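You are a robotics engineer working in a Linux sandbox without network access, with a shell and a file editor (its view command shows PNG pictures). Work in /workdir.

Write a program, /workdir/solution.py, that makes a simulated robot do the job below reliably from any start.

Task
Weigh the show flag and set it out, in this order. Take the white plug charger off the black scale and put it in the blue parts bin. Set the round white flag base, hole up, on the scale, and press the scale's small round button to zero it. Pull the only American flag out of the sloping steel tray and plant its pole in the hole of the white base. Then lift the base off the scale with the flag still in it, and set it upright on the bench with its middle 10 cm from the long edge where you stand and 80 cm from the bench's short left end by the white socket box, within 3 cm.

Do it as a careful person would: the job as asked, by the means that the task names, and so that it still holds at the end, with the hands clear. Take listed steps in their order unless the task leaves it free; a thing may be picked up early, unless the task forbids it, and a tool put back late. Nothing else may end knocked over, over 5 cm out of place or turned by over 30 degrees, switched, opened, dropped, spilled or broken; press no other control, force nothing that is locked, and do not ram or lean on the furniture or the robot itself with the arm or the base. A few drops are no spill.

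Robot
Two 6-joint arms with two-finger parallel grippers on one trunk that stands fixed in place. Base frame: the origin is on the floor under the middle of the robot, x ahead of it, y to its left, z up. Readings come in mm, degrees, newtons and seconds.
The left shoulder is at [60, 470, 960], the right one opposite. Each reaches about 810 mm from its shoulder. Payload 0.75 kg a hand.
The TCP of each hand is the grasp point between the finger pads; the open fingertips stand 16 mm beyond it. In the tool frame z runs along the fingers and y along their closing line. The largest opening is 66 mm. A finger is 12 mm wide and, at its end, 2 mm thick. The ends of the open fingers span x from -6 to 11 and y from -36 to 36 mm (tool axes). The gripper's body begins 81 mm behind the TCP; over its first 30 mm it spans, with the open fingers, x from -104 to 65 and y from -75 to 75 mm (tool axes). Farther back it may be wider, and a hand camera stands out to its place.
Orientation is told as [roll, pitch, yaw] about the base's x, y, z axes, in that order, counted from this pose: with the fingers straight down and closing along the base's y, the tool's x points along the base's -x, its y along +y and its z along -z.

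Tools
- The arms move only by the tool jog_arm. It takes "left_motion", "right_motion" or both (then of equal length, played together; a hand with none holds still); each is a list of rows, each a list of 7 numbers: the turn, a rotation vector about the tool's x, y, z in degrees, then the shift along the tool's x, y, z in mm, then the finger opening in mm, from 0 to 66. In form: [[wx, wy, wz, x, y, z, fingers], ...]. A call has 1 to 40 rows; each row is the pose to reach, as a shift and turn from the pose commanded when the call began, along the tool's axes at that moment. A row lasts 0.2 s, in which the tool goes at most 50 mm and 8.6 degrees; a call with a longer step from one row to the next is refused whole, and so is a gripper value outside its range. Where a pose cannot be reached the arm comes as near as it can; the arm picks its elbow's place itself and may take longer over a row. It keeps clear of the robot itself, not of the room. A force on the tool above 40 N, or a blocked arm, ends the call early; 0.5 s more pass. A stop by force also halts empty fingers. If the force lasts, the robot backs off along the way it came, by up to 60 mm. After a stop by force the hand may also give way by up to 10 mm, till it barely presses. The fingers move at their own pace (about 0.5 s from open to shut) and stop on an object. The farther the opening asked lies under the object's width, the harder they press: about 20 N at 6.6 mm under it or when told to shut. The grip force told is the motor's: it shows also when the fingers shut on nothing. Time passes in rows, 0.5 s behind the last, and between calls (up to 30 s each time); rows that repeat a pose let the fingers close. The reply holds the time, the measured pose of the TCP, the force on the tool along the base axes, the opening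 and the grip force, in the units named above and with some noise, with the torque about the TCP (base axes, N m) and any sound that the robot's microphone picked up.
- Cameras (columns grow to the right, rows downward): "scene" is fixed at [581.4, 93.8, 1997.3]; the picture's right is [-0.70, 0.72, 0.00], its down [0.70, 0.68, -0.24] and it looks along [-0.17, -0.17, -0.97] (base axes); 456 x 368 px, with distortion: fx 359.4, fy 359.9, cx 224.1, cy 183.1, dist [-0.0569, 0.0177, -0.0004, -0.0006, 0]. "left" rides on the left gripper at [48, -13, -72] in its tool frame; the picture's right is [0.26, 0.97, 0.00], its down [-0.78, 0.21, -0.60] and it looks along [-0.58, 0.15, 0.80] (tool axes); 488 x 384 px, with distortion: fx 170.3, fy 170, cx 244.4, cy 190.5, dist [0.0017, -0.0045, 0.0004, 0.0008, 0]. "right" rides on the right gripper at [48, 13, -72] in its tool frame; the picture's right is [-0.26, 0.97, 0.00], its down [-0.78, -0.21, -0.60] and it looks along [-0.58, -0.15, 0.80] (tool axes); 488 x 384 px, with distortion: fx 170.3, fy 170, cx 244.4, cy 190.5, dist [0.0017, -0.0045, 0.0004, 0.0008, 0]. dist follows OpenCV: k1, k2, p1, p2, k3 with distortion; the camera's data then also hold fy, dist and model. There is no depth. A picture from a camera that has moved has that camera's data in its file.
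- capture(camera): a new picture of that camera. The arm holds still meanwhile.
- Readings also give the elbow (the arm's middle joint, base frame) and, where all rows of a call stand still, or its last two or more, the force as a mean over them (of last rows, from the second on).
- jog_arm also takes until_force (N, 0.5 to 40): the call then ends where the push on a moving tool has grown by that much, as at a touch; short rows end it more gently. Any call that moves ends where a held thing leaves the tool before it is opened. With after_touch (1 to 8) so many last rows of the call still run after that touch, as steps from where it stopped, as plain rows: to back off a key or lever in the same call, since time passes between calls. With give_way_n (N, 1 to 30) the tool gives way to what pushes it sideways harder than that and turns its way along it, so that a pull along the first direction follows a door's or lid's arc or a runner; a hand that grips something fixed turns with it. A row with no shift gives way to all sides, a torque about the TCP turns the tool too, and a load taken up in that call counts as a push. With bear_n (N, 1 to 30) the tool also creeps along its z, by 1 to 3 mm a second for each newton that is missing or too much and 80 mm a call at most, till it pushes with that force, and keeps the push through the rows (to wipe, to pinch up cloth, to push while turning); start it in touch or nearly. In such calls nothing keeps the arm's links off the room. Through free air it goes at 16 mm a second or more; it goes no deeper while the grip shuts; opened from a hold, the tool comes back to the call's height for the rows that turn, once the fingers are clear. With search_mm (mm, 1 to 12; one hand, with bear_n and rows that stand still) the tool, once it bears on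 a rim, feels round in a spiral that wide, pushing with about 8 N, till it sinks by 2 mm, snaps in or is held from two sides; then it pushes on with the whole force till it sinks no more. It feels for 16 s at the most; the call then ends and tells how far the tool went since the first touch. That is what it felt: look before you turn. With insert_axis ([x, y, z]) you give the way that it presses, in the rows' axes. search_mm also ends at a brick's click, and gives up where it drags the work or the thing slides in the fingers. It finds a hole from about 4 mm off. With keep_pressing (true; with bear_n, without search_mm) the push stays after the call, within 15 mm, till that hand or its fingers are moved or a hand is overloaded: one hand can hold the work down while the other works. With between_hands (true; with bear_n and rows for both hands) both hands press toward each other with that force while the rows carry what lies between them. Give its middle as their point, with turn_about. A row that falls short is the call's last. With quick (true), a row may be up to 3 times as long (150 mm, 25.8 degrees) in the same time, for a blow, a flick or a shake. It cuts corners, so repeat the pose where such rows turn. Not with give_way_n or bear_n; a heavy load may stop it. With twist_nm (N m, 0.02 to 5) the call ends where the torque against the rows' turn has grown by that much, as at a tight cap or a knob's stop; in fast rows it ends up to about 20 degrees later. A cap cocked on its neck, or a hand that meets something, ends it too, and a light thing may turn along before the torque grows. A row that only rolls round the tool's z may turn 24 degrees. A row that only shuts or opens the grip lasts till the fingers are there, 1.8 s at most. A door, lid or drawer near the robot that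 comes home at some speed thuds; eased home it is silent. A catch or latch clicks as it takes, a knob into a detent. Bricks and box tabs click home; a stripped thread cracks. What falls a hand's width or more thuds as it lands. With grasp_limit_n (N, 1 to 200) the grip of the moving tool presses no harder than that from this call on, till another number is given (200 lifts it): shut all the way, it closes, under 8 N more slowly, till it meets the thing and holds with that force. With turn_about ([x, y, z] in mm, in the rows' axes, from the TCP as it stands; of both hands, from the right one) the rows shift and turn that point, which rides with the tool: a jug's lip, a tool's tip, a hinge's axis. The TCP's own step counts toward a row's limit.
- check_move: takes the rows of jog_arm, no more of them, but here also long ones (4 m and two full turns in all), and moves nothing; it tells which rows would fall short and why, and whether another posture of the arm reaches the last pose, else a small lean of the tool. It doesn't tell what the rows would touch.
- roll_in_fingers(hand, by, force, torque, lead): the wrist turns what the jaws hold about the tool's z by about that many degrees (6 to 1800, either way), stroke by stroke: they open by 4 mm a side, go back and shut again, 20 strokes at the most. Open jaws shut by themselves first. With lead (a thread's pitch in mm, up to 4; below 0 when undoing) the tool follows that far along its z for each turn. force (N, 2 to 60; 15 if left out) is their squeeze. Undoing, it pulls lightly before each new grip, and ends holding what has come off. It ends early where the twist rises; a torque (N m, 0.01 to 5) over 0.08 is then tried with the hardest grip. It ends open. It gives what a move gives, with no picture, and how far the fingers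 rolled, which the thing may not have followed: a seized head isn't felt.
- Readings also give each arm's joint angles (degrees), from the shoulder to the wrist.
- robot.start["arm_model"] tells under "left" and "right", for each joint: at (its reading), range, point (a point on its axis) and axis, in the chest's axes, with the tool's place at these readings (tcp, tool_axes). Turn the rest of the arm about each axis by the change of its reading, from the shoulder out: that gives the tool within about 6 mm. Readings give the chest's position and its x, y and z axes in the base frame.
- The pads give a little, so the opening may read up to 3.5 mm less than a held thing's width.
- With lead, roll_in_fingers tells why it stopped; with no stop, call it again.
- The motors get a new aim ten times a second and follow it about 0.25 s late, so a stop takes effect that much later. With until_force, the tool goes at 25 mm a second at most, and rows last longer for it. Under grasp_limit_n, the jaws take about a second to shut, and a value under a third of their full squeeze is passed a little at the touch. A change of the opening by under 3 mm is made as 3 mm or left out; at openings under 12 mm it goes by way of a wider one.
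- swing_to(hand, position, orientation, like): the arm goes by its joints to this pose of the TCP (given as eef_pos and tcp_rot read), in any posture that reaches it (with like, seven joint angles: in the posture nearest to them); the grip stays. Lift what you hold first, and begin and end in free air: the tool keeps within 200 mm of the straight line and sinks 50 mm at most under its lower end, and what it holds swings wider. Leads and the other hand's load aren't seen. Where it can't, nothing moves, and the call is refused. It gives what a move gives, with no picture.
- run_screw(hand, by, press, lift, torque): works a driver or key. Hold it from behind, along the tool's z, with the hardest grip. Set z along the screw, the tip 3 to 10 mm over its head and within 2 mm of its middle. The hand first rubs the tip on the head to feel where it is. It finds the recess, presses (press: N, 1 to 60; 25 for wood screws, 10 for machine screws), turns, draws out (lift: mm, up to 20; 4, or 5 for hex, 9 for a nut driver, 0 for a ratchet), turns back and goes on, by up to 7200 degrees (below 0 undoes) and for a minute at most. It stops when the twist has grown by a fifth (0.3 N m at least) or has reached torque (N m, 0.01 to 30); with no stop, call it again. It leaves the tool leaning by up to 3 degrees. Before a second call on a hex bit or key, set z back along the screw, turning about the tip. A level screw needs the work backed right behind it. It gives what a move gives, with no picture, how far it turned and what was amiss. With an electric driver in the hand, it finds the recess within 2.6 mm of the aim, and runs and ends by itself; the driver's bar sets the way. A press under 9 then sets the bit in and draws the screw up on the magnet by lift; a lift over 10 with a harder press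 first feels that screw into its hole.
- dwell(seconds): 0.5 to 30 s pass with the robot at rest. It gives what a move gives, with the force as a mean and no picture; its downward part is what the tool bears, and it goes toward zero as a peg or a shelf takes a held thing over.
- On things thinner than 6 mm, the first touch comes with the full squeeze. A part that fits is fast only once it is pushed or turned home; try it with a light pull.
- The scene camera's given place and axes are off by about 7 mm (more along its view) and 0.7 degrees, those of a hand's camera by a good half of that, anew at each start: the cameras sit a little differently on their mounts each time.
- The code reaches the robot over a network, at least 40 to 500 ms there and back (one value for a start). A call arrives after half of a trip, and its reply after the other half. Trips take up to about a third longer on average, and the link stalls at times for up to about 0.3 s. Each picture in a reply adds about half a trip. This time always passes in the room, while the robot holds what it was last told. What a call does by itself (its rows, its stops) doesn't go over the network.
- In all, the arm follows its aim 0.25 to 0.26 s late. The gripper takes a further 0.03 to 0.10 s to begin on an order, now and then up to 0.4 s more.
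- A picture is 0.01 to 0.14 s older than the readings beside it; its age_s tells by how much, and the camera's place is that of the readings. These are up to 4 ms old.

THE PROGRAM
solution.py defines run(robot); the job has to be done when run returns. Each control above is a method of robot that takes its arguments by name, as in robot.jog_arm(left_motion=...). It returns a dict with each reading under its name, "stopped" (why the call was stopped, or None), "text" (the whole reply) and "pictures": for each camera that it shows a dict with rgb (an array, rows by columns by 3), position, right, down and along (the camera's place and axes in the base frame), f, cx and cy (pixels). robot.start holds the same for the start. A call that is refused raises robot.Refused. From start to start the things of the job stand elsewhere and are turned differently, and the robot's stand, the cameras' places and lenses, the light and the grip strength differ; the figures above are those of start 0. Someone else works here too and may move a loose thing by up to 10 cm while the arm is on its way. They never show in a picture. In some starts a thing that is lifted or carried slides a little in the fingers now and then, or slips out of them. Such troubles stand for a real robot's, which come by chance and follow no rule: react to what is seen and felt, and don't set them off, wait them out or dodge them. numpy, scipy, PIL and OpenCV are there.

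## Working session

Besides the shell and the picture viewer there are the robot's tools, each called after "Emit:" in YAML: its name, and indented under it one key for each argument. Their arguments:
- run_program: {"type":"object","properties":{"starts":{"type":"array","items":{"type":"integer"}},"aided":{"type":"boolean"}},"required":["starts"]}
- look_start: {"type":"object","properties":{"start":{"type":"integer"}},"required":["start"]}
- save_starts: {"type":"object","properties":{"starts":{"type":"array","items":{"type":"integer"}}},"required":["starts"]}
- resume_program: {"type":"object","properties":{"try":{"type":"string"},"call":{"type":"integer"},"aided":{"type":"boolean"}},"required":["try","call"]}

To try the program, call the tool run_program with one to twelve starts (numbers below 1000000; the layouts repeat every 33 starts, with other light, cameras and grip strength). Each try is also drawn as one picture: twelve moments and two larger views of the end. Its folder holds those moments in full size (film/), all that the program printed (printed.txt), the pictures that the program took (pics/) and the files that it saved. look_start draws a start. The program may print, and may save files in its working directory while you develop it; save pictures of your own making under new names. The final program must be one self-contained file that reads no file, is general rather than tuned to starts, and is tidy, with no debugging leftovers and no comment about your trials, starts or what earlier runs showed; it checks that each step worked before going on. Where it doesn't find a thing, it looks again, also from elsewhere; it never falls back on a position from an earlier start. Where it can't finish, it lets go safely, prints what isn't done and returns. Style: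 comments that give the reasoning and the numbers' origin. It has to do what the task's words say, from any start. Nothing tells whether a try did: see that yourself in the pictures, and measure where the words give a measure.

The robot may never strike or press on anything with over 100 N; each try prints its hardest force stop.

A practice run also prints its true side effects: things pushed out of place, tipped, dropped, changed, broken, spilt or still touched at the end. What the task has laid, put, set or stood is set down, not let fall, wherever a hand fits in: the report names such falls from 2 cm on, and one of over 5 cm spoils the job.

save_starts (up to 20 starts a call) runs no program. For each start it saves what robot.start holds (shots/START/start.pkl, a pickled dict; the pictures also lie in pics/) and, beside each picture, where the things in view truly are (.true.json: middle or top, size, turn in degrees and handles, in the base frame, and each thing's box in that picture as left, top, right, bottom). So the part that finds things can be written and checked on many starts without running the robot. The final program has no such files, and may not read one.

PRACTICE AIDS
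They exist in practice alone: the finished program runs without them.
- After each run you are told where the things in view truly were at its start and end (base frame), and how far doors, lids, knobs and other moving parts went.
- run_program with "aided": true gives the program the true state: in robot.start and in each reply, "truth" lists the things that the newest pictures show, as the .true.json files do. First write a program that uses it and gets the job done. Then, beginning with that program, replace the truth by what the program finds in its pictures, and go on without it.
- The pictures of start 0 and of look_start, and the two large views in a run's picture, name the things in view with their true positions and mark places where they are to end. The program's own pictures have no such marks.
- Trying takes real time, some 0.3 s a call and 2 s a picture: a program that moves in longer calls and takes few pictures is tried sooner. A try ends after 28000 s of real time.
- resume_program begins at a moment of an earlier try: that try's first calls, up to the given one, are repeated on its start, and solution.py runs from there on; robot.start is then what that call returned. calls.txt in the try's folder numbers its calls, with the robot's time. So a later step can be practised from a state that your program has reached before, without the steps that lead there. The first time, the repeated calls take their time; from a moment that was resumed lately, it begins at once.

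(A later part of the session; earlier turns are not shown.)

```bash
cd /workdir && cat src/30_view.py src/35_find.py
```

```text
# ---------------------------------------------------------------------------------------------
# Pictures
# ---------------------------------------------------------------------------------------------

def read_joints(reply, side):
    """The six joint angles as the motors tell them; the reading has a dummy in third place."""
    return np.delete(np.array(reply[side + "_joint angles"], float), 2) * SENSE[side]


def read_pose(reply, side):
    """The tool's pose as the motors tell it."""
    pose = shift(reply[side + "_eef_pos"])
    pose[:3, :3] = Rotation.from_euler("xyz", reply[side + "_tcp_rot"], degrees=True).as_matrix()
    return pose @ aim(0, 0)


class View:
    """One picture with its camera's data, and which of its pixels the robot itself hides."""

    def __init__(self, camera, picture, reply):
        self.camera = camera
        self.rgb = np.asarray(picture["rgb"], np.uint8)
        self.log_rgb = np.log(self.rgb.astype(np.float32) + 8)     # in which the light's level cancels
        self.focal = np.array([picture["f"], picture.get("fy", picture["f"])], float)
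        self.centre = np.array([picture["cx"], picture["cy"]], float)
        self.distortion = np.array(picture.get("dist", np.zeros(5)), float)
        self.told_pose = shift(picture["position"])
        self.told_pose[:3, :3] = Rotation.from_matrix(
            np.array([picture["right"], picture["down"], picture["along"]], float).T).as_matrix()
        self.pose = self.told_pose
        self.joints = read_joints(reply, camera) if camera in SIDES else None
        self.free_depth = np.full(self.rgb.shape[:2], np.inf, np.float32)
        for side in SIDES:
            if side == camera:
                self._hide_fingers(read_pose(reply, side), reply[side + "_finger_gap"])
            else:
                self.hide_balls(arm_balls(side, read_joints(reply, side), reply[side + "_finger_gap"]))

    def hide_balls(self, balls, margin=6):
        pixels, depths = self.project(balls[:, :3])
        for k in np.argsort(-depths):
            if depths[k] > 2 * balls[k, 3] and np.isfinite(pixels[k]).all():
                radius = self.focal[0] * (balls[k, 3] + margin) / depths[k]
                cv2.circle(self.free_depth, pixels[k].astype(int).tolist(), int(radius) + 1, float(depths[k]), -1)

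    def _hide_fingers(self, tool, gap):
        # Each row: z, the span in x and the thickness of a finger, with 3 mm for the camera's error.
        sections = ((19, (-8, 12), 5), (-52, (-16, 34), 20))
        for sense in (-1, 1):
            corners = [[x, sense * (gap / 2 + y), z] for z, xs, thick in sections for x in xs for y in (-2, thick)]
            seen = apply(inverse(self.pose) @ tool, corners)
            outline = self.centre + self.focal * seen[:, :2] / np.maximum(seen[:, 2:], 1)
            cv2.fillConvexPoly(self.free_depth, cv2.convexHull(outline.astype(np.int32)), 0.0)

    def project(self, points):
        """Pixels and depths of points; NaN pixels for what is behind or far beside the camera."""
        seen = (np.asarray(points, float) - pos(self.pose)) @ self.pose[:3, :3]
        depth = seen[..., 2]
        x, y = (seen[..., k] / np.maximum(depth, 1e-3) for k in (0, 1))
        r2 = np.where((depth > 5) & (x * x + y * y < 4), x * x + y * y, np.nan)
        k1, k2, p1, p2, k3 = self.distortion
        radial = 1 + r2 * (k1 + r2 * (k2 + r2 * k3))
        bent = np.stack([x * radial + 2 * p1 * x * y + p2 * (r2 + 2 * x * x),
                         y * radial + p1 * (r2 + 2 * y * y) + 2 * p2 * x * y], -1)
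        return self.centre + self.focal * bent, depth

    def sample(self, image, pixels, outside=np.nan):
        """The image's values at pixels (a two-dimensional array of them)."""
        places = np.nan_to_num(pixels, nan=-9).astype(np.float32)
        return cv2.remap(image, places, None, cv2.INTER_LINEAR, borderValue=(outside,) * 4)

    def sees(self, points):
        """Which points lie in the picture and are not hidden by the robot."""
        pixels, depth = self.project(points)
        column, row = np.moveaxis(np.nan_to_num(pixels, nan=-9).round().astype(int), -1, 0)
        height, width = self.free_depth.shape
        inside = (column > 1) & (column < width - 2) & (row > 1) & (row < height - 2)
        return inside & (depth < self.free_depth[row * inside, column * inside])

    def look_up(self, points):
        """The log colours at a two-dimensional array of points; NaN where they are not seen."""
        colours = self.sample(self.log_rgb, self.project(points)[0])
        colours[~self.sees(points)] = np.nan
        return colours

    def bearings(self, points):
        """Unit vectors toward points, in the camera's own axes."""
        return unit((points - pos(self.pose)) @ self.pose[:3, :3])


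def level_grid(x, y, z, step):
    """The points of a level rectangle; looked up in a view they give a picture as from above."""
    xs, ys = np.meshgrid(np.arange(x[0], x[1], step), np.arange(y[0], y[1], step), indexing="ij")
    return np.stack([xs, ys, np.full_like(xs, z)], -1)


def lightness(log_rgb):
    return log_rgb.mean(-1)


def blueness(log_rgb):
    return log_rgb[..., 2] - log_rgb[..., 0]


def find_bench(views, play):
    """The pose of the bench's near left corner, or None; play is how far the views may be off.

    Its sides show as a step from the brown top to white edging and, but for the near side where
    the frame may show, on to blue floor. The bench stands square to the robot.
    """
    step = 2.5
    grid = level_grid((150, 1350), (-1300, 1150), BENCH_TOP, step)
    colours = np.array([view.look_up(grid) for view in views])
    light, blue = lightness(colours), blueness(colours)
    sides = []
    for axis, inward in ((1, 1), (1, -1), (2, -1), (2, 1)):         # near, far, left, right
        def inside(image, distance):
            return np.roll(image, -inward * round(distance / step), axis)
        edging = np.minimum(inside(light, 2.5) - inside(light, 10), inside(light, 2.5) - inside(light, -5) + 0.3)
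        floor = inside(blue, -5) - inside(blue, 10)
        brown = np.abs(inside(blue, 10) - inside(blue, 30)) + np.abs(inside(light, 10) - inside(light, 30)) < 0.25
        line = np.nan_to_num(np.clip(edging / 0.4, 0, 1) + np.clip(floor / 0.5 - 0.2, 0, 1)) * brown
        sides.append(np.cumsum(line.max(0), 2 - axis) * step)
    deep, long = np.round(BENCH_SIZE / step).astype(int)
    i, j = np.meshgrid(np.arange(grid.shape[0] - deep), np.arange(long, grid.shape[1]), indexing="ij")
    near = sides[0][i, j] - sides[0][i, j - long * 2 // 3]          # the tray hides the rest
    far = sides[1][i + deep, j] - sides[1][i + deep, j - long]
    left = sides[2][i + deep, j] - sides[2][i, j]
    right = sides[3][i + deep, j - long] - sides[3][i + deep * 2 // 5, j - long]
    # The near and left sides set the corner; their opposites need to fit only within the play.
    size = 2 * round(play / step) + 1
    far, right = (0.6 * maximum_filter(side, size) + 0.1 * side for side in (far, right))
    best = np.unravel_index(np.argmax(near + far + left + right), i.shape)
    if min(near[best] + far[best], left[best] + right[best]) < 100:
        return None
    return shift(grid[i[best], j[best]])


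# ---------------------------------------------------------------------------------------------
# Finding the things by their outlines
# ---------------------------------------------------------------------------------------------

def slab(length, width, rounding, *heights, middle=0.0):
    """Points round a rectangle with rounded corners (or a circle), at each of these heights."""
    angles = np.radians(np.arange(7.5, 360, 15))
    ring = np.c_[np.cos(angles), np.sin(angles)]
    ring = rounding * ring + np.sign(ring) * (np.array([length, width]) / 2 - rounding) + [middle, 0]
    return np.vstack([np.c_[ring, np.full(len(ring), float(z))] for z in heights])


@dataclass
class Appearance:
    """What tells a thing from its surroundings in a picture."""

    tone: object        # the quality of colour in which it differs from them
    parts: list         # convex parts: their points, and +1 or -1 as they are higher or lower in tone
    face: float         # the height of the outline that is seen from straight above
    yaws: np.ndarray    # the ways it may be turned


APPEARANCES = {
    "scale": Appearance(lightness, [(slab(25, 61, 1, SCALE_HEIGHT, middle=DISPLAY[0]), 1),
                                    (slab(216, 168, 20, 3, SCALE_HEIGHT), -1)], SCALE_HEIGHT, np.arange(-60, 61, 3)),
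    "charger": Appearance(lightness, [(slab(45, 36, 4, 1, 23), 1)], 23, np.arange(0, 180, 10)),
    "base": Appearance(lightness, [(slab(72, 72, 36, 0, 5), 1)], 5, np.zeros(1)),
    "bin": Appearance(blueness, [(slab(150, 100, 2, 0, 65), 1)], 65, np.arange(0, 180, 3)),
}


def along_outline(flat, count):
    """Even steps round the hull of points in a plane: weights that mix them, and outward normals."""
    corners = cv2.convexHull(flat.astype(np.float32), returnPoints=False)[:, 0]
    following = np.roll(corners, -1)
    sides = flat[following] - flat[corners]
    ends = np.cumsum(np.linalg.norm(sides, axis=1))
    marks = (np.arange(count) + 0.5) / count * ends[-1]
    k = np.searchsorted(ends, marks)
    share = ((ends[k] - marks) / np.linalg.norm(sides[k], axis=1))[:, None]
    pick = np.eye(len(flat))
    return share * pick[corners[k]] + (1 - share) * pick[following[k]], unit(sides[k, ::-1] * [1, -1])


def pixel_size(view, points):
    """How many mm of a level surface one pixel covers there, in the worse direction."""
    rays = points - pos(view.pose)
    return (rays * rays).sum(-1) / np.maximum(-rays[..., 2], 1) / view.focal[0]


def likely_poses(look, views, area, floor, count=4):
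    """The places within an area where the edges seen from above best follow the thing's outline."""
    step = 2.5
    reach = int(max(np.linalg.norm(points[:, :2], axis=1).max() for points, _ in look.parts) / step) + 2
    grid = level_grid(*(np.array(area) + [-reach * step, reach * step]), floor + look.face, step)
    edges, weights = 0, 1e-3
    for view in views:
        slope = np.array(np.gradient(cv2.GaussianBlur(look.tone(view.look_up(grid)), (5, 5), 1)))
        weight = np.isfinite(slope).all(0) / (4 + pixel_size(view, grid) ** 2)
        edges = edges + np.nan_to_num(slope / (np.hypot(*slope) + 0.04)) * weight      # any clear edge counts alike
        weights = weights + weight
    scores = []
    for yaw in look.yaws:
        kernel = np.zeros((2, 2 * reach + 1, 2 * reach + 1))
        for points, sign in look.parts:
            flat = apply(turn("z", yaw), points)[:, :2]
            mix, normals = along_outline(flat, 60)
            for (i, j), normal in zip(np.round(mix @ flat / step).astype(int) + reach, normals):
                kernel[:, i, j] -= sign * normal
        scores.append(sum(cv2.filter2D(edges[k] / weights, -1, kernel[k]) for k in (0, 1))[reach:-reach, reach:-reach])
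    best = np.max(scores, 0)
    peaks = np.argwhere(best == maximum_filter(best, 9))
    return [shift([*grid[i + reach, j + reach, :2], floor]) @ turn("z", look.yaws[np.argmax([s[i, j] for s in scores])])
            for i, j in sorted(peaks, key=lambda ij: -best[tuple(ij)])[:count]]


def edge_offsets(view, tone, points, sign, search):
    """Looks across a convex part's outline for its edge, up to search mm to either side.

    Returns rows of a point on the outline, the outward direction, how far out the edge was found
    (NaN if not at all) and the size of a pixel there.
    """
    pixels, _ = view.project(points)
    if not np.isfinite(pixels).all():
        return np.zeros((0, 8))
    mix, normals = along_outline(pixels, 48)
    spots = mix @ points
    pixels, depth = view.project(spots)
    outward = np.c_[normals, -((pixels - view.centre) / view.focal * normals).sum(1)]
    size = depth / view.focal[0] / np.linalg.norm(outward, axis=1)
    outward = unit(outward) @ view.pose[:3, :3].T
    across = np.arange(-1, 1.001, 1 / 16) * (search + 2 * size[:, None])
    samples = spots[:, None] + across[..., None] * outward[:, None]
    drop = sign * (tone(view.look_up(samples - 0.7 * size[:, None, None] * outward[:, None]))
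                   - tone(view.look_up(samples + 0.7 * size[:, None, None] * outward[:, None])))
    seen = np.isfinite(drop[:, 10:-10]).all(1)
    drop = np.nan_to_num(drop)
    # Of several edges the nearer one is preferred; its place is the middle of the drop's peak.
    peak = np.argmax(np.minimum(drop, 0.5 + 0.1 * drop) * np.hanning(45)[6:-6], axis=1)[:, None]
    height, place = np.take_along_axis(drop, peak, 1), np.take_along_axis(across, peak, 1)
    mass = np.maximum(drop - height / 2, 1e-9) * (np.abs(across - place) < 2 * size[:, None])
    offset = np.where(height[:, 0] > 0.06, (mass * across).sum(1) / mass.sum(1), np.nan)
    return np.c_[spots, outward, offset, size][seen]


def fit_outline(look, views, pose, searches=(6, 3, 1.5)):
    """Shifts and turns a thing on its support till its outlines lie on edges; tells the share that does."""
    for search in searches:
        rows = np.vstack([edge_offsets(view, look.tone, apply(pose, points), sign, search)
                          for view in views for points, sign in look.parts] + [np.zeros((0, 8))])
        spots, outward, offset, size = rows[:, :3], rows[:, 3:6], rows[:, 6], rows[:, 7]
        if np.isfinite(offset).sum() < 12:
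            return pose, 0.0
        # Unknowns: x, y, the turn (as mm at 50 mm), and how far blur and bloom widen every outline.
        effect = np.c_[outward[:, :2], np.cross(spots - pos(pose), outward)[:, 2] / 50, size]
        noise = np.hypot(0.5, 0.4 * size)
        change = np.zeros(4)
        for spread in np.geomspace(2 * search, 1.5, 6):
            miss = np.nan_to_num((offset - effect @ change) / noise, nan=np.inf)
            weight = 1 / noise ** 2 / (1 + (miss / spread) ** 2) ** 2
            change = np.linalg.solve(effect.T @ (effect * weight[:, None]) + np.diag([0.1, 0.1, 1, 5]),
                                     effect.T @ (weight * np.nan_to_num(offset)))
        pose = shift([*change[:2], 0]) @ pose @ turn("z", np.degrees(change[2] / 50) * (len(look.yaws) > 1))
    return pose, float(np.average(np.abs(miss) < 1.5, weights=1 / noise ** 2))


def views_of(look, views, pose):
    """The sharpest few of the views that show most of a thing."""
    seeing = [view for view in views if view.sees(apply(pose, look.parts[0][0])).mean() > 0.5
              and pixel_size(view, pos(pose)) < 5]
    return sorted(seeing, key=lambda view: pixel_size(view, pos(pose)))[:8]


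def candidates(look, views, area, floor):
    """Poses that a thing may have on a floor within an area, each with how well it fits."""
    return [fit_outline(look, views_of(look, views, pose), pose) for pose in likely_poses(look, views, area, floor)]


def prong_side(views, charger):
    """+1 or -1 as the prongs stand out toward the charger's x or away from it."""
    stripes = np.zeros(2)
    for k, sense in enumerate((1, -1)):
        # The two prongs are 12.7 apart, as on any American plug.
        points = [[[sense * x, y, 12] for x in range(28, 38, 2)] for y in (-12, -6.3, 0, 6.3, 12)]
        for view in views:
            light = lightness(view.look_up(apply(charger, points))).mean(1)
            brighter = np.minimum(light[1::2] - light[:-1:2], light[1::2] - light[2::2]).min()
            stripes[k] += max(np.nan_to_num(brighter), 0) / pixel_size(view, pos(charger))
    return 1 if stripes[0] > stripes[1] else -1


def trim_bench(views, bench):
    """The bench's corner to about 2 mm, from its thin white edging in steep views; or None."""
    offsets = np.arange(-60, 61.0)
    corner = []
    for across, along, span in ((0, 1, (-900, -20)), (1, 0, (20, 730))):
        points = np.zeros((60, len(offsets), 3))
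        points[..., across], points[..., along] = offsets, np.linspace(*span, 60)[:, None]
        points = apply(bench, points)
        profile = np.zeros(len(offsets))
        for view in views:
            light = lightness(view.look_up(points))
            ridge = light - np.maximum(np.roll(light, 7, 1), np.roll(light, -7, 1))
            profile += np.nan_to_num(np.clip(ridge, 0, 0.5) * (pixel_size(view, points) < 5)).sum(0)
        best = 8 + int(np.argmax(profile[8:-8]))
        if profile[best] < 1 + 2 * np.median(profile):
            return None
        corner.append(offsets[best])
    return bench @ shift([corner[0] + 4, corner[1] - 4, 0])     # the top begins inside the edging


def ink_width(view, scale):
    """How wide the writing on the scale's display is, or NaN where glare or the robot hides it."""
    patch = apply(scale @ shift(DISPLAY), level_grid((-8, 8), (-27, 27), 0, 0.5))
    light = lightness(view.look_up(patch))
    if not np.isfinite(light).all():
        return np.nan
    ink = np.percentile(light, 85) - light.min(0)
    columns = 0.5 * np.flatnonzero(ink > 0.45 * ink.max()) - 27
    centred = abs(columns[0] + columns[-1]) < 7                 # as it is when none of it is washed out
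    return np.ptp(columns) if centred and ink.max() > 0.25 else np.nan


def best_line(scores, limit):
    """The straight line down an image that gathers the highest score: its end columns, from the middle."""
    ends = np.array(list(itertools.product(range(-limit, limit + 1), repeat=2)))
    share = np.linspace(0, 1, len(scores))
    columns = np.round(ends[:, :1] * (1 - share) + ends[:, 1:] * share).astype(int) + scores.shape[1] // 2
    totals = np.nan_to_num(scores)[np.arange(len(scores)), columns].mean(1)
    return ends[totals >= totals.max() - 0.02 * np.ptp(totals)].mean(0), totals.max()


def pole_ridge(view, points, across):
    """From 0 to 1, how much warmer in colour a view is at these points than just beside the pole."""
    beside = POLE_WIDTH / 2 + 2 * view.project(points[0, 0])[1] / view.focal[0]
    middle, one, other = (blueness(view.look_up(points + k * beside * across)) for k in (0, -1, 1))
    return np.clip((np.minimum(one, other) - middle) / 0.15, 0, 1)


def sight_pole(view, flag, span, search):
    """Where a view shows the bare pole between two heights, within search mm of its expected place.

    Returns the direction across the pole in that view and two points on it, or None.
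    """
    spine = apply(flag, np.linspace(*span, 40)[:, None] * UP)
    seen = np.flatnonzero(view.sees(spine))
    if len(seen) < 12:
        return None
    ends = spine[seen[[0, -1]]]
    across = unit(np.cross(flag[:3, 2], ends[0] - pos(view.pose)))

    def strip(step, limit):
        return np.linspace(*ends, 40)[:, None] + np.arange(-limit, limit + 1)[:, None] * step * across

    # First by its tan colour, then finely by its two edges.
    limit = int(search / 0.7)
    columns, share = best_line(pole_ridge(view, strip(0.7, limit), across), limit)
    if share < 0.35:
        return None
    ends = ends + 0.7 * columns[:, None] * across
    points, half_pixel = strip(0.08, 15), 0.6 * view.project(ends.mean(0))[1] / view.focal[0] * across
    edges = [np.linalg.norm(view.look_up(points + rim + half_pixel) - view.look_up(points + rim - half_pixel), axis=-1)
             for rim in (POLE_WIDTH / 2 * across, -POLE_WIDTH / 2 * across)]
    columns, _ = best_line(sum(edge / (edge.max(1, keepdims=True) + 0.1) for edge in edges), 15)
    return across, ends + 0.08 * columns[:, None] * across


def fit_pole(views, flag, span, search, lean):
    """The flag's pose from views of its pole, and the number of views that show it.

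    It is expected within search mm and about lean degrees; what the views leave open stays as it was.
    """
    for reach in (search, 3):
        sightings = [seen for view in views if (seen := sight_pole(view, flag, span, reach))]
        # Unknowns: the sideways shift at the span's two ends, in the flag's own x and y.
        # A sighting is good to 0.4 mm, which sets the weight of what was expected.
        expected = np.array([[1, 1] / np.float64(search), [1, -1] / np.radians(lean * np.diff(span))])
        effect, offset = [0.4 * np.kron(expected, np.eye(2))], [np.zeros(4)]
        for across, points in sightings:
            across, points = across @ flag[:3, :3], apply(inverse(flag), points)
            share = (points[:, 2:] - span[0]) / (span[1] - span[0])
            effect.append(np.c_[(1 - share) * across[:2], share * across[:2]])
            offset.append(points @ across)
        shifts = np.linalg.lstsq(np.vstack(effect), np.concatenate(offset), rcond=None)[0]
        low, high = np.c_[shifts.reshape(2, 2), span]
        flag = flag @ shift(low) @ swivel(np.degrees(np.cross(UP, unit(high - low)))) @ shift(-span[0] * UP)
    return flag, len(sightings)


def foot_height(view, flag, search=35.0):
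    """How far up the flag's own axis a view shows the pole to begin, or NaN."""
    heights = np.arange(-search, search, 0.5)
    spine = apply(flag, heights[:, None] * UP)
    sight = unit(pos(flag) - pos(view.pose))
    ridge = pole_ridge(view, spine[:, None], unit(np.cross(flag[:3, 2], sight)))[:, 0]
    start = int(np.argmax(np.nancumsum(ridge[::-1] - 0.4)[::-1]))
    if start < 6 or not np.isfinite(ridge[start - 6:start + 6]).all() or ridge[start:start + 20].mean() < 0.5:
        return np.nan
    steepness = abs(sight @ flag[:3, 2])        # seen aslant, the round end seems to reach farther
    return heights[start] + 0.7 * POLE_WIDTH / 2 * steepness / np.sqrt(1 - steepness ** 2)
```

```bash
cd /workdir && cat src/40_calib.py src/50_arm.py
```

```text
# ---------------------------------------------------------------------------------------------
# Calibration: the motors' zeros are off by up to a few degrees, and the cameras sit a little askew
# ---------------------------------------------------------------------------------------------

class Calibration:
    """The errors of the joints' zeros and of the cameras' mounts, found from overlapping pictures."""

    # Per arm: six joints, then its camera's turn and shift. Last the scene camera's turn and shift.
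    # The spreads follow the robot's description.
    SPREAD = np.r_[np.tile([0.7, 0.4, 0.4, 3, 3, 3, 0.35, 0.35, 0.35, 3, 3, 6], 2), [0.7] * 3, 7, 7, 15]

    def __init__(self):
        self.errors = np.zeros(len(self.SPREAD))

    def joint_errors(self, side, errors=None):
        return (self.errors if errors is None else errors)[12 * SIDES.index(side):][:6]

    def camera_poses(self, views, errors=None):
        errors = self.errors if errors is None else errors
        poses = np.array([view.told_pose for view in views])
        for camera, start in (("left", 6), ("right", 18), ("scene", 24)):
            own = [k for k, view in enumerate(views) if view.camera == camera]
            if own and camera in SIDES:
                joints = np.array([views[k].joints for k in own])
                true = tool_at(camera, joints + self.joint_errors(camera, errors))
                poses[own] = true @ inverse(tool_at(camera, joints)) @ poses[own]
            poses[own] = poses[own] @ shift(errors[start + 3:start + 6]) @ swivel(errors[start:start + 3])
        return poses

    def place(self, views):
        for view, pose in zip(views, self.camera_poses(views)):
            view.pose = pose

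    def solve(self, views, bench):
        """Fits the errors to the views; tells how far, in mm, the views then still disagree."""
        x, y = pos(bench)[:2]
        area = (x - 40, x + 620), (y - 1180, y - 150)
        pairs = self._match_corners(views, area)
        if len(pairs) < 60:
            return np.inf
        for scale in (10, 3, 1):
            self._fit(views, lambda poses: self._ray_misses(poses, pairs), scale)
        misses = np.abs(self._ray_misses(self.camera_poses(views), pairs))
        good = pairs[misses < 3]
        for search in (6, 3):
            marks = self._match_grain(views, area, search)
            self._fit(views, lambda poses: np.r_[0.5 * self._ray_misses(poses, good),
                                                 self._mark_misses(poses, marks)], 1)
        return np.median(np.abs(self._ray_misses(self.camera_poses(views), pairs)))

    def _fit(self, views, misses, scale):
        def residuals(errors):
            miss = misses(self.camera_poses(views, errors)) / scale
            return np.r_[np.sign(miss) * np.sqrt(np.log1p(miss * miss)), errors / self.SPREAD]  # Cauchy's loss

        self.errors = least_squares(residuals, self.errors, x_scale=self.SPREAD, max_nfev=25).x
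        self.place(views)

    @staticmethod
    def _match_corners(views, area):
        """SIFT features that two views share: rows of both views' numbers and both bearings.

        Seen as from above, all views have one scale and heading, which makes matching easy.
        """
        step = 1.5
        grid = level_grid(*area, BENCH_TOP + 15, step)
        sift, found = cv2.SIFT_create(contrastThreshold=0.02), []
        for view in views:
            grey = view.sample(cv2.cvtColor(view.rgb, cv2.COLOR_RGB2GRAY), view.project(grid)[0], 0)
            keys, codes = sift.detectAndCompute(grey, cv2.erode(np.uint8(view.sees(grid)), np.ones((9, 9))))
            points = np.array([grid[0, 0] + [key.pt[1] * step, key.pt[0] * step, 0] for key in keys])
            found.append((points, np.array([key.angle for key in keys]), codes))
        pairs = []
        for a, b in itertools.combinations(range(len(views)), 2):
            (points_a, angles_a, codes_a), (points_b, angles_b, codes_b) = found[a], found[b]
            if min(len(points_a), len(points_b)) < 3:
                continue
            for best, second in cv2.BFMatcher().knnMatch(codes_a, codes_b, k=2):
                i, j = best.queryIdx, best.trainIdx
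                if (best.distance < 0.7 * second.distance and abs(wrap(angles_a[i] - angles_b[j])) < 25
                        and np.linalg.norm(points_a[i] - points_b[j]) < 90):
                    pairs.append([a, b, *views[a].bearings(points_a[i]), *views[b].bearings(points_b[j])])
        return np.array(pairs)

    @staticmethod
    def _ray_misses(poses, pairs):
        """By how much the two rays to each shared feature miss each other."""
        a, b = poses[pairs[:, 0].astype(int)], poses[pairs[:, 1].astype(int)]
        across = np.cross(np.einsum("nij,nj->ni", a[:, :3, :3], pairs[:, 2:5]),
                          np.einsum("nij,nj->ni", b[:, :3, :3], pairs[:, 5:8]))
        return ((pos(b) - pos(a)) * across).sum(1) / np.maximum(np.linalg.norm(across, axis=1), 0.15)

    @staticmethod
    def _match_grain(views, area, search):
        """Patches of the bench top's faint mottle in several views: patch number, view, bearing.

        They are known to lie at the bench's height, which the features on other things are not.
        """
        step, half = 1.5, 14
        grid = level_grid(*area, BENCH_TOP, step)
        grains, bare, sharpness = [], [], []
        for view in views:
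            colours = view.look_up(grid)
            blur = np.linalg.norm(grid - pos(view.pose), axis=-1) ** 2 / (pos(view.pose)[2] - BENCH_TOP)
            plain = bare_bench(colours) & (blur < 750)
            weight = cv2.erode(np.uint8(plain), np.ones((5, 5))).astype(np.float32)
            light = np.nan_to_num(lightness(colours)) * weight
            fine, coarse = (cv2.GaussianBlur(light, (0, 0), s) / (cv2.GaussianBlur(weight, (0, 0), s) + 1e-4)
                            for s in (1.3, 7))
            grains.append((fine - coarse) * weight)
            bare.append(cv2.blur(weight, (2 * half + 5,) * 2) > 0.97)
            sharpness.append(-blur)
        marks, edge = [], half + search + 1
        places = itertools.product(range(edge, grid.shape[0] - edge, 18), range(edge, grid.shape[1] - edge, 18))
        for number, (i, j) in enumerate(places):
            seen = [k for k in range(len(views)) if bare[k][i, j]]
            if len(seen) < 2:
                continue
            model = grains[max(seen, key=lambda k: sharpness[k][i, j])][i - half:i + half + 1, j - half:j + half + 1]
            for k in seen:
                fit = cv2.matchTemplate(grains[k][i - edge:i + edge + 1, j - edge:j + edge + 1], model,
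                                        cv2.TM_CCOEFF_NORMED)
                a, b = np.unravel_index(fit.argmax(), fit.shape)
                if fit[a, b] > 0.6 and min(a, b) > 0 and max(a, b) < len(fit) - 1:
                    offset = np.array([summit(fit[:, b], a), summit(fit[a], b), search + 1]) - search - 1
                    marks.append([number, k, *views[k].bearings(grid[i, j] + step * offset)])
        return np.reshape(marks, (-1, 5))

    @staticmethod
    def _mark_misses(poses, marks):
        """How far each view puts a patch from where the views put it on average."""
        cameras, numbers = poses[marks[:, 1].astype(int)], marks[:, 0].astype(int)
        rays = np.einsum("nij,nj->ni", cameras[:, :3, :3], marks[:, 2:])
        spots = pos(cameras) + rays * (BENCH_TOP - pos(cameras)[:, 2:]) / rays[:, 2:]
        counts = np.bincount(numbers)[numbers]
        return np.concatenate([spots[:, k] - np.bincount(numbers, spots[:, k])[numbers] / counts for k in (0, 1)])


def summit(values, index):
    """Where the parabola through a peak of sampled values and its two neighbours has its top."""
    before, top, after = values[index - 1:index + 2]
    return index + 0.5 * (before - after) / min(before - 2 * top + after, -1e-9)


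def bare_bench(colours):
    """Which cells of a picture from above show nothing but the bench's top, its commonest colour."""
    light, blue = (cv2.GaussianBlur(image, (0, 0), 1.2) for image in (lightness(colours), blueness(colours)))
    slope = np.hypot(*np.gradient(light))
    smooth = slope < 0.02
    if not smooth.any():
        return smooth
    brown = smooth & (blue < np.percentile(blue[smooth], 40) + 0.1)
    return smooth & (np.abs(light - np.median(light[brown])) < 0.45) & (np.abs(blue - np.median(blue[brown])) < 0.08)


# ---------------------------------------------------------------------------------------------
# Driving one arm
# ---------------------------------------------------------------------------------------------

WIDE = 66.0                                     # the fingers' largest opening
FAST, GENTLE, SLOW = 40.0, 22.0, 7.0            # top speeds in mm per row; jog_arm allows 50


class Arm:
    """Moves an arm along planned joint angles in spite of its sag and friction.

    All poses and angles that pass in and out are true ones; only the rows sent are the motors'.
    """

    def __init__(self, side, link):
        self.side, self.link = side, link
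        self.gap = link.reply[side + "_finger_gap"]         # as last ordered
        self.command = read_pose(link.reply, side)          # rows count from here
        self.command_known = False
        self.lag_trim = np.zeros((2, 6))

    @property
    def errors(self):
        return self.link.calibration.joint_errors(self.side)

    @property
    def told_joints(self):
        """From the told pose, which is finer than the told angles, unless that is ambiguous."""
        rough = read_joints(self.link.reply, self.side)
        fine = joints_for(self.side, read_pose(self.link.reply, self.side))
        return fine if np.abs(fine - rough).max() < 4 else rough

    @property
    def joints(self):
        return self.told_joints + self.errors

    @property
    def pose(self):
        return tool_at(self.side, self.joints)

    @property
    def width(self):
        return self.link.reply[self.side + "_finger_gap"]

    def lag_band(self, joints):
        """How far each joint rests from its command after turning forward, and after turning back.

        Measured by stepping each joint to and fro. The shoulder's figure grows with the arm's
        overhang; lag_trim holds what the moves of this run add to the figures.
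        """
        elbow, wrist, _ = links(self.side, joints)
        overhang = sum(np.linalg.norm((point - SHOULDER[self.side])[:2]) for point in (elbow, wrist)) / 2
        band = np.array([[-0.17, 0.4, 0.15, -0.2, -0.2, -0.3],
                         [0.17, 0.83 + 0.0041 * overhang, 0.95, 0.2, 0.4, 0.3]]) + self.lag_trim
        return band[0], np.maximum(band[1], band[0])

    def sync(self):
        """At the start and after a stop the command is unknown: orders the present pose outright."""
        if self.command_known:
            return
        joints = self.told_joints
        joints = joints - np.mean(self.lag_band(joints), 0)
        self.command = tool_at(self.side, joints)
        angles = Rotation.from_matrix((self.command @ aim(0, 0))[:3, :3]).as_euler("xyz", degrees=True)
        self.link.call("swing_to", hand=self.side, position=pos(self.command).tolist(), orientation=angles.tolist(),
                       like=np.insert(joints * SENSE[self.side], 2, 0).tolist())
        self.command_known = True

    def send(self, commands, **options):
        """Plays commanded poses as rows, with more rows put in where a step would be too long."""
        poses = [self.command]
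        for pose in commands:
            step = inverse(poses[-1]) @ pose
            count = int(max(np.linalg.norm(pos(step)) / 48, np.linalg.norm(turn_of(step)) / 8.2)) + 1
            poses.extend(blend(poses[-1], pose, np.arange(1, count + 1) / count))
        for first in range(1, len(poses), 40):
            steps = inverse(self.command) @ np.array(poses[first:first + 40])
            rows = np.c_[turn_of(steps), pos(steps), np.full(len(steps), self.gap)]
            reply = self.link.call("jog_arm", **{self.side + "_motion": rows.tolist()}, **options)
            self.command = self.command @ steps[-1]
            if reply["stopped"]:
                self.command_known = False
                raise Setback(f"{self.side} arm: {reply['stopped']}")

    def follow(self, leg, speed, learn=False):
        """Goes from where the arm is along a leg of joint angles.

        With the elbow nearly straight, friction alone can read as 40 N and stop the arm. It then
        goes on more slowly.
        """
        for slowing in (1, 2, 4):
            try:
                return self._play(leg, speed / slowing, learn)
            except Setback as stop:
                if slowing == 4 or "force" not in str(stop) or self.joints[2] > 60:
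                    raise
                leg = leg[np.argmin(np.linalg.norm((leg[:-1] - self.joints) * JOINT_LEVER, axis=1)):]

    def _play(self, leg, speed, learn):
        """Sends a leg as rows that ease in and out, and that lead each joint by its lag."""
        self.sync()
        leg = np.vstack([self.joints, leg[1:]]) - self.errors
        tools = tool_at(self.side, leg)
        steps = inverse(tools[:-1]) @ tools[1:]
        travel = np.max([np.linalg.norm(pos(steps), axis=1), 6 * np.linalg.norm(turn_of(steps), axis=1),
                         4 * np.abs(np.diff(leg, axis=0)).max(1)], 0)
        travel *= np.interp(leg[1:, 2], [36, 55], [2.2, 1])     # stretched, friction reads as a large force
        along = np.r_[0, np.cumsum(travel + 1e-6)]
        count = int(max(1.6 * along[-1] / speed, np.sqrt(along[-1] / 2))) + 1
        marks = along[-1] * (1 - np.cos(np.pi * np.arange(count + 1) / count)) / 2
        wanted = np.array([np.interp(marks, along, angles) for angles in leg.T]).T
        # A joint that turns round stands still until its command has crossed the band of lag, so
        # the command crosses it within the first tenth of a degree.
        lag = np.nan_to_num(leg[0] - joints_for(self.side, self.command))
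        commands = []
        for before, joints in zip(wanted, wanted[1:]):
            low, high = self.lag_band(joints)
            change = joints - before
            lag = np.where(change > 0, np.maximum(lag - 20 * change, np.minimum(low, lag + 20 * change)),
                           np.minimum(lag - 20 * change, np.maximum(high, lag + 20 * change)))
            commands.append(joints - lag)
        self.send(tool_at(self.side, np.array(commands)))
        if learn:
            at_edge = np.abs(np.array([low, high]) - lag) < 0.02
            gain = np.array([0.5, 0.6, 0.6, 0.2, 0.4, 0.2])     # the roll joints read noisily
            self.lag_trim = np.clip(self.lag_trim + at_edge * gain * (self.told_joints - wanted[-1]), -1, 1)

    def glide(self, pose, speed=SLOW, learn=False):
        """Takes the tool straight to a pose."""
        leg = joints_for(self.side, blend(self.pose, pose, np.linspace(0, 1, 25)))
        if not np.isfinite(leg).all() or np.abs(np.diff(leg, axis=0)).max() > 25:
            raise Setback(f"the {self.side} arm has no straight way to {pos(pose).round()}")
        self.follow(leg, speed, learn)

    def settle(self, pose, within=1.5, speed=SLOW):
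        """The same, and corrects what the readings then show to be missing."""
        for _ in range(4):
            self.glide(pose, speed, learn=True)
            if np.linalg.norm(pos(self.pose) - pos(pose)) < within:
                break

    def fingers(self, gap, **options):
        self.sync()
        self.gap = float(np.clip(gap, 0, WIDE))
        self.send([self.command], **options)


class Link:
    """The calls to the robot, with its latest readings and the calibration that corrects them."""

    def __init__(self, robot):
        self.robot, self.reply, self.calibration = robot, robot.start, Calibration()

    def call(self, name, **arguments):
        self.reply = getattr(self.robot, name)(**arguments)
        return self.reply

    def view(self, camera):
        view = View(camera, self.robot.capture(camera=camera)["pictures"][camera], self.reply)
        self.calibration.place([view])
        return view
```

```bash
cd /workdir && cat src/70_cell.py src/80_move.py src/90_job.py
```

```text
# ---------------------------------------------------------------------------------------------
# The robot in its room: safe moves and looks
# ---------------------------------------------------------------------------------------------

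GOOD_FIT = 0.45     # a thing's own outline fits for more than this share, chance clutter for about 0.3


def combos(*axes):
    """All combinations of the values on these axes, as one flat array per axis."""
    return [values.ravel() for values in np.meshgrid(*axes, indexing="ij")]


def cheapest(costs):
    """The index of the least cost in an array of any shape."""
    return np.unravel_index(np.argmin(costs), np.shape(costs))


def backed(pose, distance):
    """A tool pose drawn back along its fingers."""
    return pose @ shift([0, 0, -distance])


def raised(pose, height):
    return shift(height * UP) @ pose


def pointing(target, azimuth, tilt, distance, roll=0.0):
    """Tool poses that point at a target, which the hand's camera then sees just clear of the fingers."""
    distance = np.asarray(distance, float)
    return shift(target) @ aim(azimuth, tilt, roll) @ shift(np.stack([0 * distance - 8, 0 * distance, -distance], -1))


class Cell:
    """Both arms, and what is known of the things around them."""

    def __init__(self, robot):
        self.link = Link(robot)
        self.arms = {side: Arm(side, self.link) for side in SIDES}
        self.bench = None
        self.things = {}                                # name: pose, of what stands free
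        self.held = {side: {} for side in SIDES}        # name: pose in the tool's axes

    def space(self, side, without=(), gap=None, planning=False):
        """The obstacles for an arm; when planning ahead, without its load and the other arm."""
        boxes = furniture_boxes(self.bench)
        for name, pose in self.things.items():
            if name not in without:
                boxes += thing_boxes(name, pose)
        if "scale" not in self.things:
            # Until the things are found, the tray's place is rough too, and the flag stands in it.
            boxes += [box(self.bench, (-40, 400), (-1000, -150), (0, 70)),
                      box(self.bench @ TRAY, (-125, 25), (-110, 25), (0, 260))]
        gap = self.arms[side].width if gap is None else gap
        if planning:
            return Space(side, gap, boxes)
        other = self.arms[OTHER[side]]
        return Space(side, gap, boxes, arm_balls(other.side, other.joints, other.width, self.load(other.side)),
                     self.load(side))

    def load(self, side, names=THING_BALLS):
        return np.vstack([NO_BALLS] + [moved_balls(pose, THING_BALLS[name])
                                       for name, pose in self.held[side].items() if name in names])

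    def holder(self, name):
        return next((side for side in SIDES if name in self.held[side]), None)

    def attach(self, side, names):
        for name in names:
            self.held[side][name] = inverse(self.arms[side].pose) @ self.things.pop(name)

    def detach(self, side):
        for name, pose in self.held[side].items():
            self.things[name] = self.arms[side].pose @ pose
        self.held[side] = {}

    # Moves

    def travel(self, side, pose, margin=22.0, speed=FAST):
        """Takes a hand to a pose by any free way."""
        arm = self.arms[side]
        start, goal = np.clip(arm.joints, JOINT_LOW, JOINT_HIGH), joints_for(side, pose)
        for room in (margin, 0.7 * margin, 0.4 * margin):
            legs = joint_path(self.space(side), start, goal, room)
            if legs:
                for leg in legs:
                    arm.follow(leg, speed if room == margin else GENTLE)
                return
        raise Setback(f"the {side} arm finds no free way to {pos(pose).round()}")

    def carry(self, side, pose):
        """The same with what it holds kept upright, and as low as the things in the way allow."""
        arm = self.arms[side]
        start = tool_at(side, np.clip(arm.joints, JOINT_LOW + 0.3, JOINT_HIGH - 0.3))
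        for headroom, margin in ((10, 14), (70, 14), (70, 7), (200, 7)):
            legs = upright_path(self.space(side), start, pose, margin, max(start[2, 3], pose[2, 3]) + headroom)
            if legs:
                for leg in legs:
                    arm.follow(leg, GENTLE)
                return
        raise Setback(f"the {side} arm finds no way to carry its load to {pos(pose).round()}")

    def park(self, side):
        """Folds an arm up above its shoulder, turned a little outward, away from the other's work."""
        joints = np.array([10 if side == "left" else -10, -38, 95, 0, 100, 0])
        if np.abs(self.arms[side].joints - joints).max() > 6:
            self.travel(side, tool_at(side, joints), margin=35)

    # Looks

    def view(self, camera):
        view = self.link.view(camera)
        for side in SIDES:
            view.hide_balls(moved_balls(self.arms[side].pose, self.load(side, ("charger", "base"))), 3)
        return view

    def viewpoints(self, side, target, distance, tilts, size, unlike=()):
        """Poses with a free sight of a place, the best first, and their costs.

        They lie at about that distance and, if there is room, in other directions than the eyes given.
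        """
        azimuth, tilt, far, roll = combos(np.arange(-180, 180, 15), tilts, distance * np.array([1, 1.3, 1.7, 2.2, 3]),
                                          [0, -60, 60, 180])
        poses = pointing(target, azimuth, tilt, far, roll)
        eyes = apply(poses, [CAMERA_BALL[side][:3]])[:, 0]
        space = self.space(side)
        cost = space.strain(poses, 25) + 2 * np.log(far / distance) + np.abs(roll) / 300
        for eye in unlike:
            cost += 6 * (unit((eyes - target)[:, :2]) @ unit((eye - target)[:2])) ** 2
        return ((poses[k], cost[k]) for k in np.argsort(cost)[:np.isfinite(cost).sum()]
                if space.in_sight(eyes[k], target, size))

    def look_at(self, sides, target, distance=110.0, tilts=(0, 15, 30, 45), size=60.0, unlike=()):
        """A view of a place, by whichever of these hands gets the best one."""
        eyes = [pos(view.pose) for view in unlike]
        best = [(*first, side) for side in sides
                if (first := next(self.viewpoints(side, target, distance, tilts, size, eyes), None))]
        if not best:
            raise Setback(f"no hand can get a look at {np.round(target)}")
        pose, _, side = min(best, key=lambda option: option[1])
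        self.travel(side, pose, 25)
        return self.view(side)

    def survey_poses(self, side, count, rng):
        """Poses that look at the bench's front strip, with the wrist bent in many different ways."""
        tries = 4000
        spots = apply(self.bench, rng.uniform([60, -860, 0], [380, -400, 0], (tries, 3)))
        distance = rng.uniform(130, 380, tries)
        poses = pointing(spots, bearing(spots - SHOULDER[side]) + rng.uniform(-70, 70, tries),
                         rng.uniform(-15, 50, tries), distance, rng.uniform(-150, 150, tries))
        joints = joints_for(side, poses)
        free = self.space(side, planning=True).clearance(joints) > 55
        free &= ((joints > [-80, -35, 48, -110, 25, -150]) & (joints < [80, 70, 145, 110, 115, 150])).all(1)
        if free.sum() < count:
            raise Setback(f"the {side} hand has too few places to look from")
        poses, joints, worth = poses[free], joints[free], distance[free] ** -0.7
        spread = joints / [25, 30, 50, 45, 30, 70]
        chosen = [int(np.argmax(worth))]
        while len(chosen) < count:
            chosen.append(int(np.argmax(cdist(spread, spread[chosen]).min(1) * worth)))
        tour, here = [], self.arms[side].joints
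        while chosen:
            chosen.sort(key=lambda k: -np.linalg.norm((joints[k] - here) * JOINT_LEVER))
            tour.append(chosen.pop())
            here = joints[tour[-1]]
        return poses[tour]

    # Keeping track of the things

    def on_scale(self, point):
        return "scale" in self.things and (np.abs(apply(inverse(self.things["scale"]), [point])[0, :2]) < [108, 84]).all()

    def search(self, name, views, middle, reach):
        """Where the views show a thing, on the bench or on the scale, near a place; and how well."""
        area = middle[:2, None] + np.outer(np.broadcast_to(reach, 2), [-1, 1])
        floors = (0.0, SCALE_HEIGHT) if name in THING_BALLS else (0.0,)
        fits = [(pose, share) for floor in floors
                for pose, share in candidates(APPEARANCES[name], views, area, BENCH_TOP + floor)
                if len(floors) == 1 or self.on_scale(pos(pose)) == (floor > 0)]
        pose, share = max(fits, key=lambda fit: fit[1], default=(None, 0.0))
        if name == "charger" and share > 0 and prong_side(views, pose) < 0:
            pose = pose @ turn("z", 180)
        return pose, share

    def check_things(self, views, wanted):
        """Tells whether the views show the wanted thing, and refits it. Notes what else has been moved."""
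        found = False
        for name in [name for name in APPEARANCES if name in self.things]:
            look, known = APPEARANCES[name], self.things[name]
            seeing = views_of(look, views, known)
            pose, share = fit_outline(look, seeing, known)
            if share < GOOD_FIT and (seeing or name == wanted):
                before, (pose, share) = share, self.search(name, views, pos(known), 130)
                if name != wanted and share < max(GOOD_FIT, before + 0.3):
                    continue
            if share >= GOOD_FIT and (name == wanted or np.linalg.norm(pos(pose) - pos(known)) > 8):
                self.things[name] = pose
                found |= name == wanted
        return found

    def look_for(self, name):
        """Finds a thing near where it was last known, with new looks from changing directions."""
        views = []
        for distance in (110, 110, 200, 300):
            views.append(self.look_at([side for side in SIDES if not self.held[side]], pos(self.things[name]),
                                      distance, size=90, unlike=views))
            if self.check_things(views[-1:] + [self.view("scene")], name) or self.check_things(views, name):
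                return
        raise Setback(f"the {name} is not to be seen")


# ---------------------------------------------------------------------------------------------
# Picking things up and setting them down
# ---------------------------------------------------------------------------------------------

HOVER = 55.0                # how far before a grip the hand stops for a last look
HEADINGS = turn("z", np.arange(0, 360, 5))


@dataclass
class Handling:
    """The ways to pick a thing up."""

    names: tuple            # the thing, and what comes along with it
    grips: np.ndarray       # tool poses in its own axes
    guises: np.ndarray      # poses, in its own axes, that the fingers may take it to have
    penalties: np.ndarray   # what each guise costs
    width: float            # between the fingers
    release: float          # the opening that lets it go
    round: bool             # whether any heading is as good as another


def charger_handling():
    """Across its body, from either end; if need be a little off its middle or askew."""
    azimuth, tilt, roll = combos([0, 180], [0, 12, 24, 35, 45, 55], [0, 180])
    askew, along = combos([0, -10, 10, -20, 20], [0, -6, 6])
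    return Handling(("charger",), backed(raised(aim(azimuth, tilt, roll), 14), 4),
                    shift(np.outer(along, [1, 0, 0])) @ turn("z", askew), (askew / 10) ** 2 + abs(along) / 30,
                    CHARGER_SIZE[1], 46, False)


def base_handling(with_flag):
    """By its hub, as the disc is wider than the hand opens. Past a flag the hand has to lean far."""
    tilts = np.array([58, 63] if with_flag else [15, 30, 42, 52, 60])
    return Handling(("base", "pole", "cloth") if with_flag else ("base",), backed(raised(aim(0 * tilts, tilts), 24), 8),
                    HEADINGS, np.zeros(len(HEADINGS)), 22, 56, True)


@dataclass
class Destination:
    """Where a thing may be set down."""

    poses: np.ndarray
    costs: np.ndarray
    lift: float             # from how high it is lowered
    final: bool = True


class Mover(Cell):
    """Plans and carries out transfers, by way of a free spot on the bench where no one arm can do it."""

    def site_strain(self, side, way, poses, lift, taking):
        """The strain, for each pose of a thing and each grip, of taking it up or setting it down."""
        space = self.space(side, way.names[:2] if taking else way.names, WIDE if taking else way.release, True)
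        tools = poses[..., None, :, :] @ way.grips
        strain = space.line_strain(tools, lift * UP)
        if taking or way.round:
            free = np.isfinite(strain)
            strain[free] = np.maximum(strain[free], space.line_strain(tools[free], -HOVER * tools[free][:, :3, 2]))
        return strain

    def setting_costs(self, side, way, destination):
        return self.site_strain(side, way, destination.poses, destination.lift, False) + destination.costs[:, None]

    def stopovers(self, way, destination):
        """Free spots on the bench, each at the cost of going on from there with the better arm."""
        x, y = combos(np.arange(55, 340, 35), np.arange(-930, -350, 35))
        spots = apply(self.bench, np.c_[x, y, 0 * x])
        room = self.space("left", way.names, planning=True).gaps(np.c_[spots + 30 * UP, 0 * x])[1:].min(0)
        spots = spots[room > 55]
        spots = spots[np.argsort(np.linalg.norm(spots[:, :2] - [450, 0], axis=1))[:24]]     # both arms reach there
        poses = shift(spots)[:, None] @ HEADINGS[::1 if way.round else 3]
        onward = np.min([(self.site_strain(side, way, poses, 30, True)
                          + self.setting_costs(side, way, destination).min(0)).min(-1) for side in SIDES], 0)
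        if way.round:
            onward[:] = onward.min(1, keepdims=True, initial=np.inf)
        useful = np.isfinite(onward)
        return Destination(poses[useful], onward[useful] + 1, 30, final=False)

    def plan_transfer(self, way, destination):
        """The arm, the grip (as a handling with only that one) and the destination for a thing's next move."""
        guises = self.things[way.names[0]] @ way.guises
        taking = np.array([(self.site_strain(side, way, guises, 30, True) + way.penalties[:, None]).min(0)
                           for side in SIDES])
        best = (np.inf,)
        for direct in (True, False):
            place = destination if direct else self.stopovers(way, destination)
            costs = taking + [self.setting_costs(side, way, place).min(0, initial=np.inf) for side in SIDES]
            if costs.min() < best[0]:
                side, grip = cheapest(costs)
                best = costs.min(), SIDES[side], replace(way, grips=way.grips[[grip]]), place
            if best[0] < 6:     # no way with a stopover costs less
                break
        if len(best) == 1:
            raise Setback(f"no arm can move the {way.names[0]} from where it is")
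        return best[1:]

    def take(self, side, way):
        """Grips a thing, in the one way given, and lifts it a little."""
        arm, name = self.arms[side], way.names[0]
        self.park(OTHER[side])
        arm.fingers(WIDE)
        guise = way.guises[np.argmin(self.site_strain(side, way, self.things[name] @ way.guises, 30, True)[:, 0]
                                     + way.penalties)] @ way.grips[0]
        planned = self.things[name] @ guise
        self.travel(side, backed(planned, HOVER))
        # Someone may have moved it meanwhile. Glare can hide it from here, and then other looks decide.
        if not self.check_things([self.view(side)], name):
            self.look_for(name)
            self.park(OTHER[side])
        tool = self.things[name] @ guise
        if np.linalg.norm(pos(tool) - pos(planned)) > 10 or np.linalg.norm(turn_of(inverse(planned) @ tool)) > 10:
            raise Setback(f"the {name} has been moved")
        if np.linalg.norm(pos(arm.pose) - pos(backed(tool, HOVER))) > 20:
            self.travel(side, backed(tool, HOVER))
        arm.settle(backed(tool, 25), 2)
        arm.settle(tool, 2)
        arm.fingers(0)
        if not -6 < arm.width - way.width < 8:
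            raise Setback(f"the fingers shut to {arm.width:.0f} mm, not on the {name}")
        self.attach(side, way.names)
        arm.glide(raised(arm.pose, 30))

    def set_down(self, side, way, destination, support=None):
        """Carries what a hand holds to the best place of a destination, lowers it and lets go."""
        arm, name = self.arms[side], way.names[0]
        way = replace(way, grips=inverse(self.held[side][name])[None])
        costs = self.setting_costs(side, way, destination)[:, 0]
        if not np.isfinite(costs).any():
            raise Setback(f"the {side} arm cannot set the {name} down there")
        tools = destination.poses @ way.grips[0]
        costs += np.linalg.norm(turn_of(inverse(arm.pose) @ tools), axis=1) / 200
        tool = tools[np.argmin(costs)]
        (self.carry if way.round else self.travel)(side, raised(tool, destination.lift))
        if support:
            planned = self.things[support]
            self.check_things([self.view(side), self.view("scene")], support)
            if np.linalg.norm(pos(self.things[support]) - pos(planned)) > 6:
                raise Setback(f"the {support} has been moved")
        arm.settle(raised(tool, 12), 2)
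        if abs(arm.width - way.width) > 8:
            raise Setback(f"the {name} is no longer between the fingers")
        arm.glide(raised(tool, -1.5))       # the soft arm then rests it with a newton or two
        arm.fingers(way.release)
        self.detach(side)
        arm.glide(backed(tool, HOVER) if way.round else raised(tool, destination.lift))

    def bring(self, way, destination, support=None):
        """Moves a thing to a destination, from where it stands or from the hand that holds it."""
        name = way.names[0]
        while True:
            side, place = self.holder(name), destination
            if side is None:
                side, chosen, place = self.plan_transfer(way, destination)
                self.take(side, chosen)
            else:
                chosen = replace(way, grips=inverse(self.held[side][name])[None])
                if not np.isfinite(self.setting_costs(side, chosen, place)).any():
                    place = self.stopovers(way, destination)
            self.set_down(side, way, place, support if place.final else None)
            if place.final:
                return side
            self.park(side)

    def recover(self):
        """After a setback: notes what has left the fingers, and draws empty hands clear."""
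        for side, arm in self.arms.items():
            held = self.held[side]
            if held and arm.width < 0.4 * (POLE_WIDTH if len(held) == 2 else 22):
                self.detach(side)
                for name in held:
                    place = pos(self.things[name])
                    floor = BENCH_TOP + SCALE_HEIGHT * self.on_scale(place)
                    self.things[name] = shift([*place[:2], floor]) @ turn("z", bearing(self.things[name][:3, 0]))
            if not self.held[side] and self.bench is not None:
                arm.fingers(max(arm.gap, min(arm.width + 20, WIDE)))
                ways = [backed(arm.pose, HOVER), raised(arm.pose, HOVER), raised(backed(arm.pose, 35), 35)]
                room = [self.space(side).clearance(joints_for(side, blend(arm.pose, way, [0, .3, .6, 1]))) for way in ways]
                best = int(np.argmax([along[1:].sum() for along in room]))
                if room[best][0] < min(15, room[best][-1]):
                    arm.glide(ways[best])


# ---------------------------------------------------------------------------------------------
# The job
# ---------------------------------------------------------------------------------------------

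class Job(Mover):
    """The steps of the task. Each can be begun again after a setback, and ends with a check."""

    def __init__(self, robot):
        super().__init__(robot)
        self.views = []
        self.rng = np.random.default_rng(0)

    def survey(self):
        """Finds the bench and the things on it, and calibrates the arms on the way."""
        if self.bench is None:
            self.bench = find_bench([self.view("scene")], 25)
        if self.bench is None:
            self.bench = find_bench([self.view(camera) for camera in ("scene", *SIDES)], 40)
        if self.bench is None:
            raise Setback("the bench is not to be seen")
        self.things = {}
        for side in ("right", "left"):
            self.park(OTHER[side])
            for pose in self.survey_poses(side, 10, self.rng):
                self.travel(side, pose, 50)
                self.views.append(self.view(side))
        # The goal is measured from the bench's left end, which shows well only from high above.
        corner = [self.look_at(["left"], pos(self.bench @ shift([x, 0, 0])), 330, (0, 10, 20, 30), 400) for x in (60, 330)]
        self.park("left")
        self.views.append(self.view("scene"))
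        if self.link.calibration.solve(self.views, self.bench) > 1.5:
            raise Setback("the pictures do not agree with each other")
        self.link.calibration.place(corner)
        bench = trim_bench(self.views + corner, self.bench)
        if bench is None:
            raise Setback("the bench's edges are not to be seen")
        self.bench = bench
        middle = pos(self.bench @ shift([220, -640, 0]))
        for name in APPEARANCES:
            pose, share = self.search(name, self.views[-21:], middle, [220, 360])
            if share < GOOD_FIT:
                self.things = {}
                raise Setback(f"the {name} is not to be seen")
            self.things[name] = pose
        self.place_flag(self.bench @ TRAY @ shift(-SOCKET_DEPTH * UP) @ turn("z", -151))

    def place_flag(self, flag):
        self.things["pole"] = self.things["cloth"] = flag

    def bin_places(self):
        x, yaw, tip = combos([-25, -10, 10, 25], np.arange(0, 360, 15), [-20, 0, 20])
        poses = self.things["bin"] @ shift(np.c_[x, 0 * x, 17 + 0.4 * abs(tip)]) @ turn("z", yaw) @ turn("y", tip)
        return Destination(poses @ shift([-8.5, 0, 0]), abs(tip) / 20, 68)

    def charger_to_bin(self):
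        side = self.bring(charger_handling(), self.bin_places(), "bin")
        self.look_at([side], pos(self.things["bin"]), 130, (0, 15))
        del self.things["charger"]

    def pan_places(self):
        x, y = combos([-22, 0], [-22, 0, 22])
        spots = self.things["scale"] @ shift(PAN + np.c_[x, y, 0 * x])
        tilts = np.array([58, 66, 74])
        tools = (spots[:, None] @ HEADINGS)[:, :, None] @ raised(aim(0 * tilts, tilts), 72)
        planting = [self.space(side, ("base", "pole", "cloth"), 30, True).line_strain(tools, 45 * UP).min((1, 2)) + extra
                    for side, extra in (("right", 0), ("left", 4))]
        costs = np.minimum(np.min(planting, 0), 20) + np.hypot(x, y) / 60
        return Destination((spots[:, None] @ HEADINGS).reshape(-1, 4, 4), np.repeat(costs, len(HEADINGS)), 30)

    def base_to_scale(self):
        side = self.bring(base_handling(False), self.pan_places(), "scale")
        if not self.check_things([self.view(side)], "base"):
            self.look_for("base")


def persist(job, step, tries=5):
    """Does a step, beginning it again after each setback."""
    for left in range(tries - 1, -1, -1):
        try:
            return step()
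        except Setback as setback:
            if not left:
                raise
            print(f"Trying again: {setback}.")
            job.recover()
```

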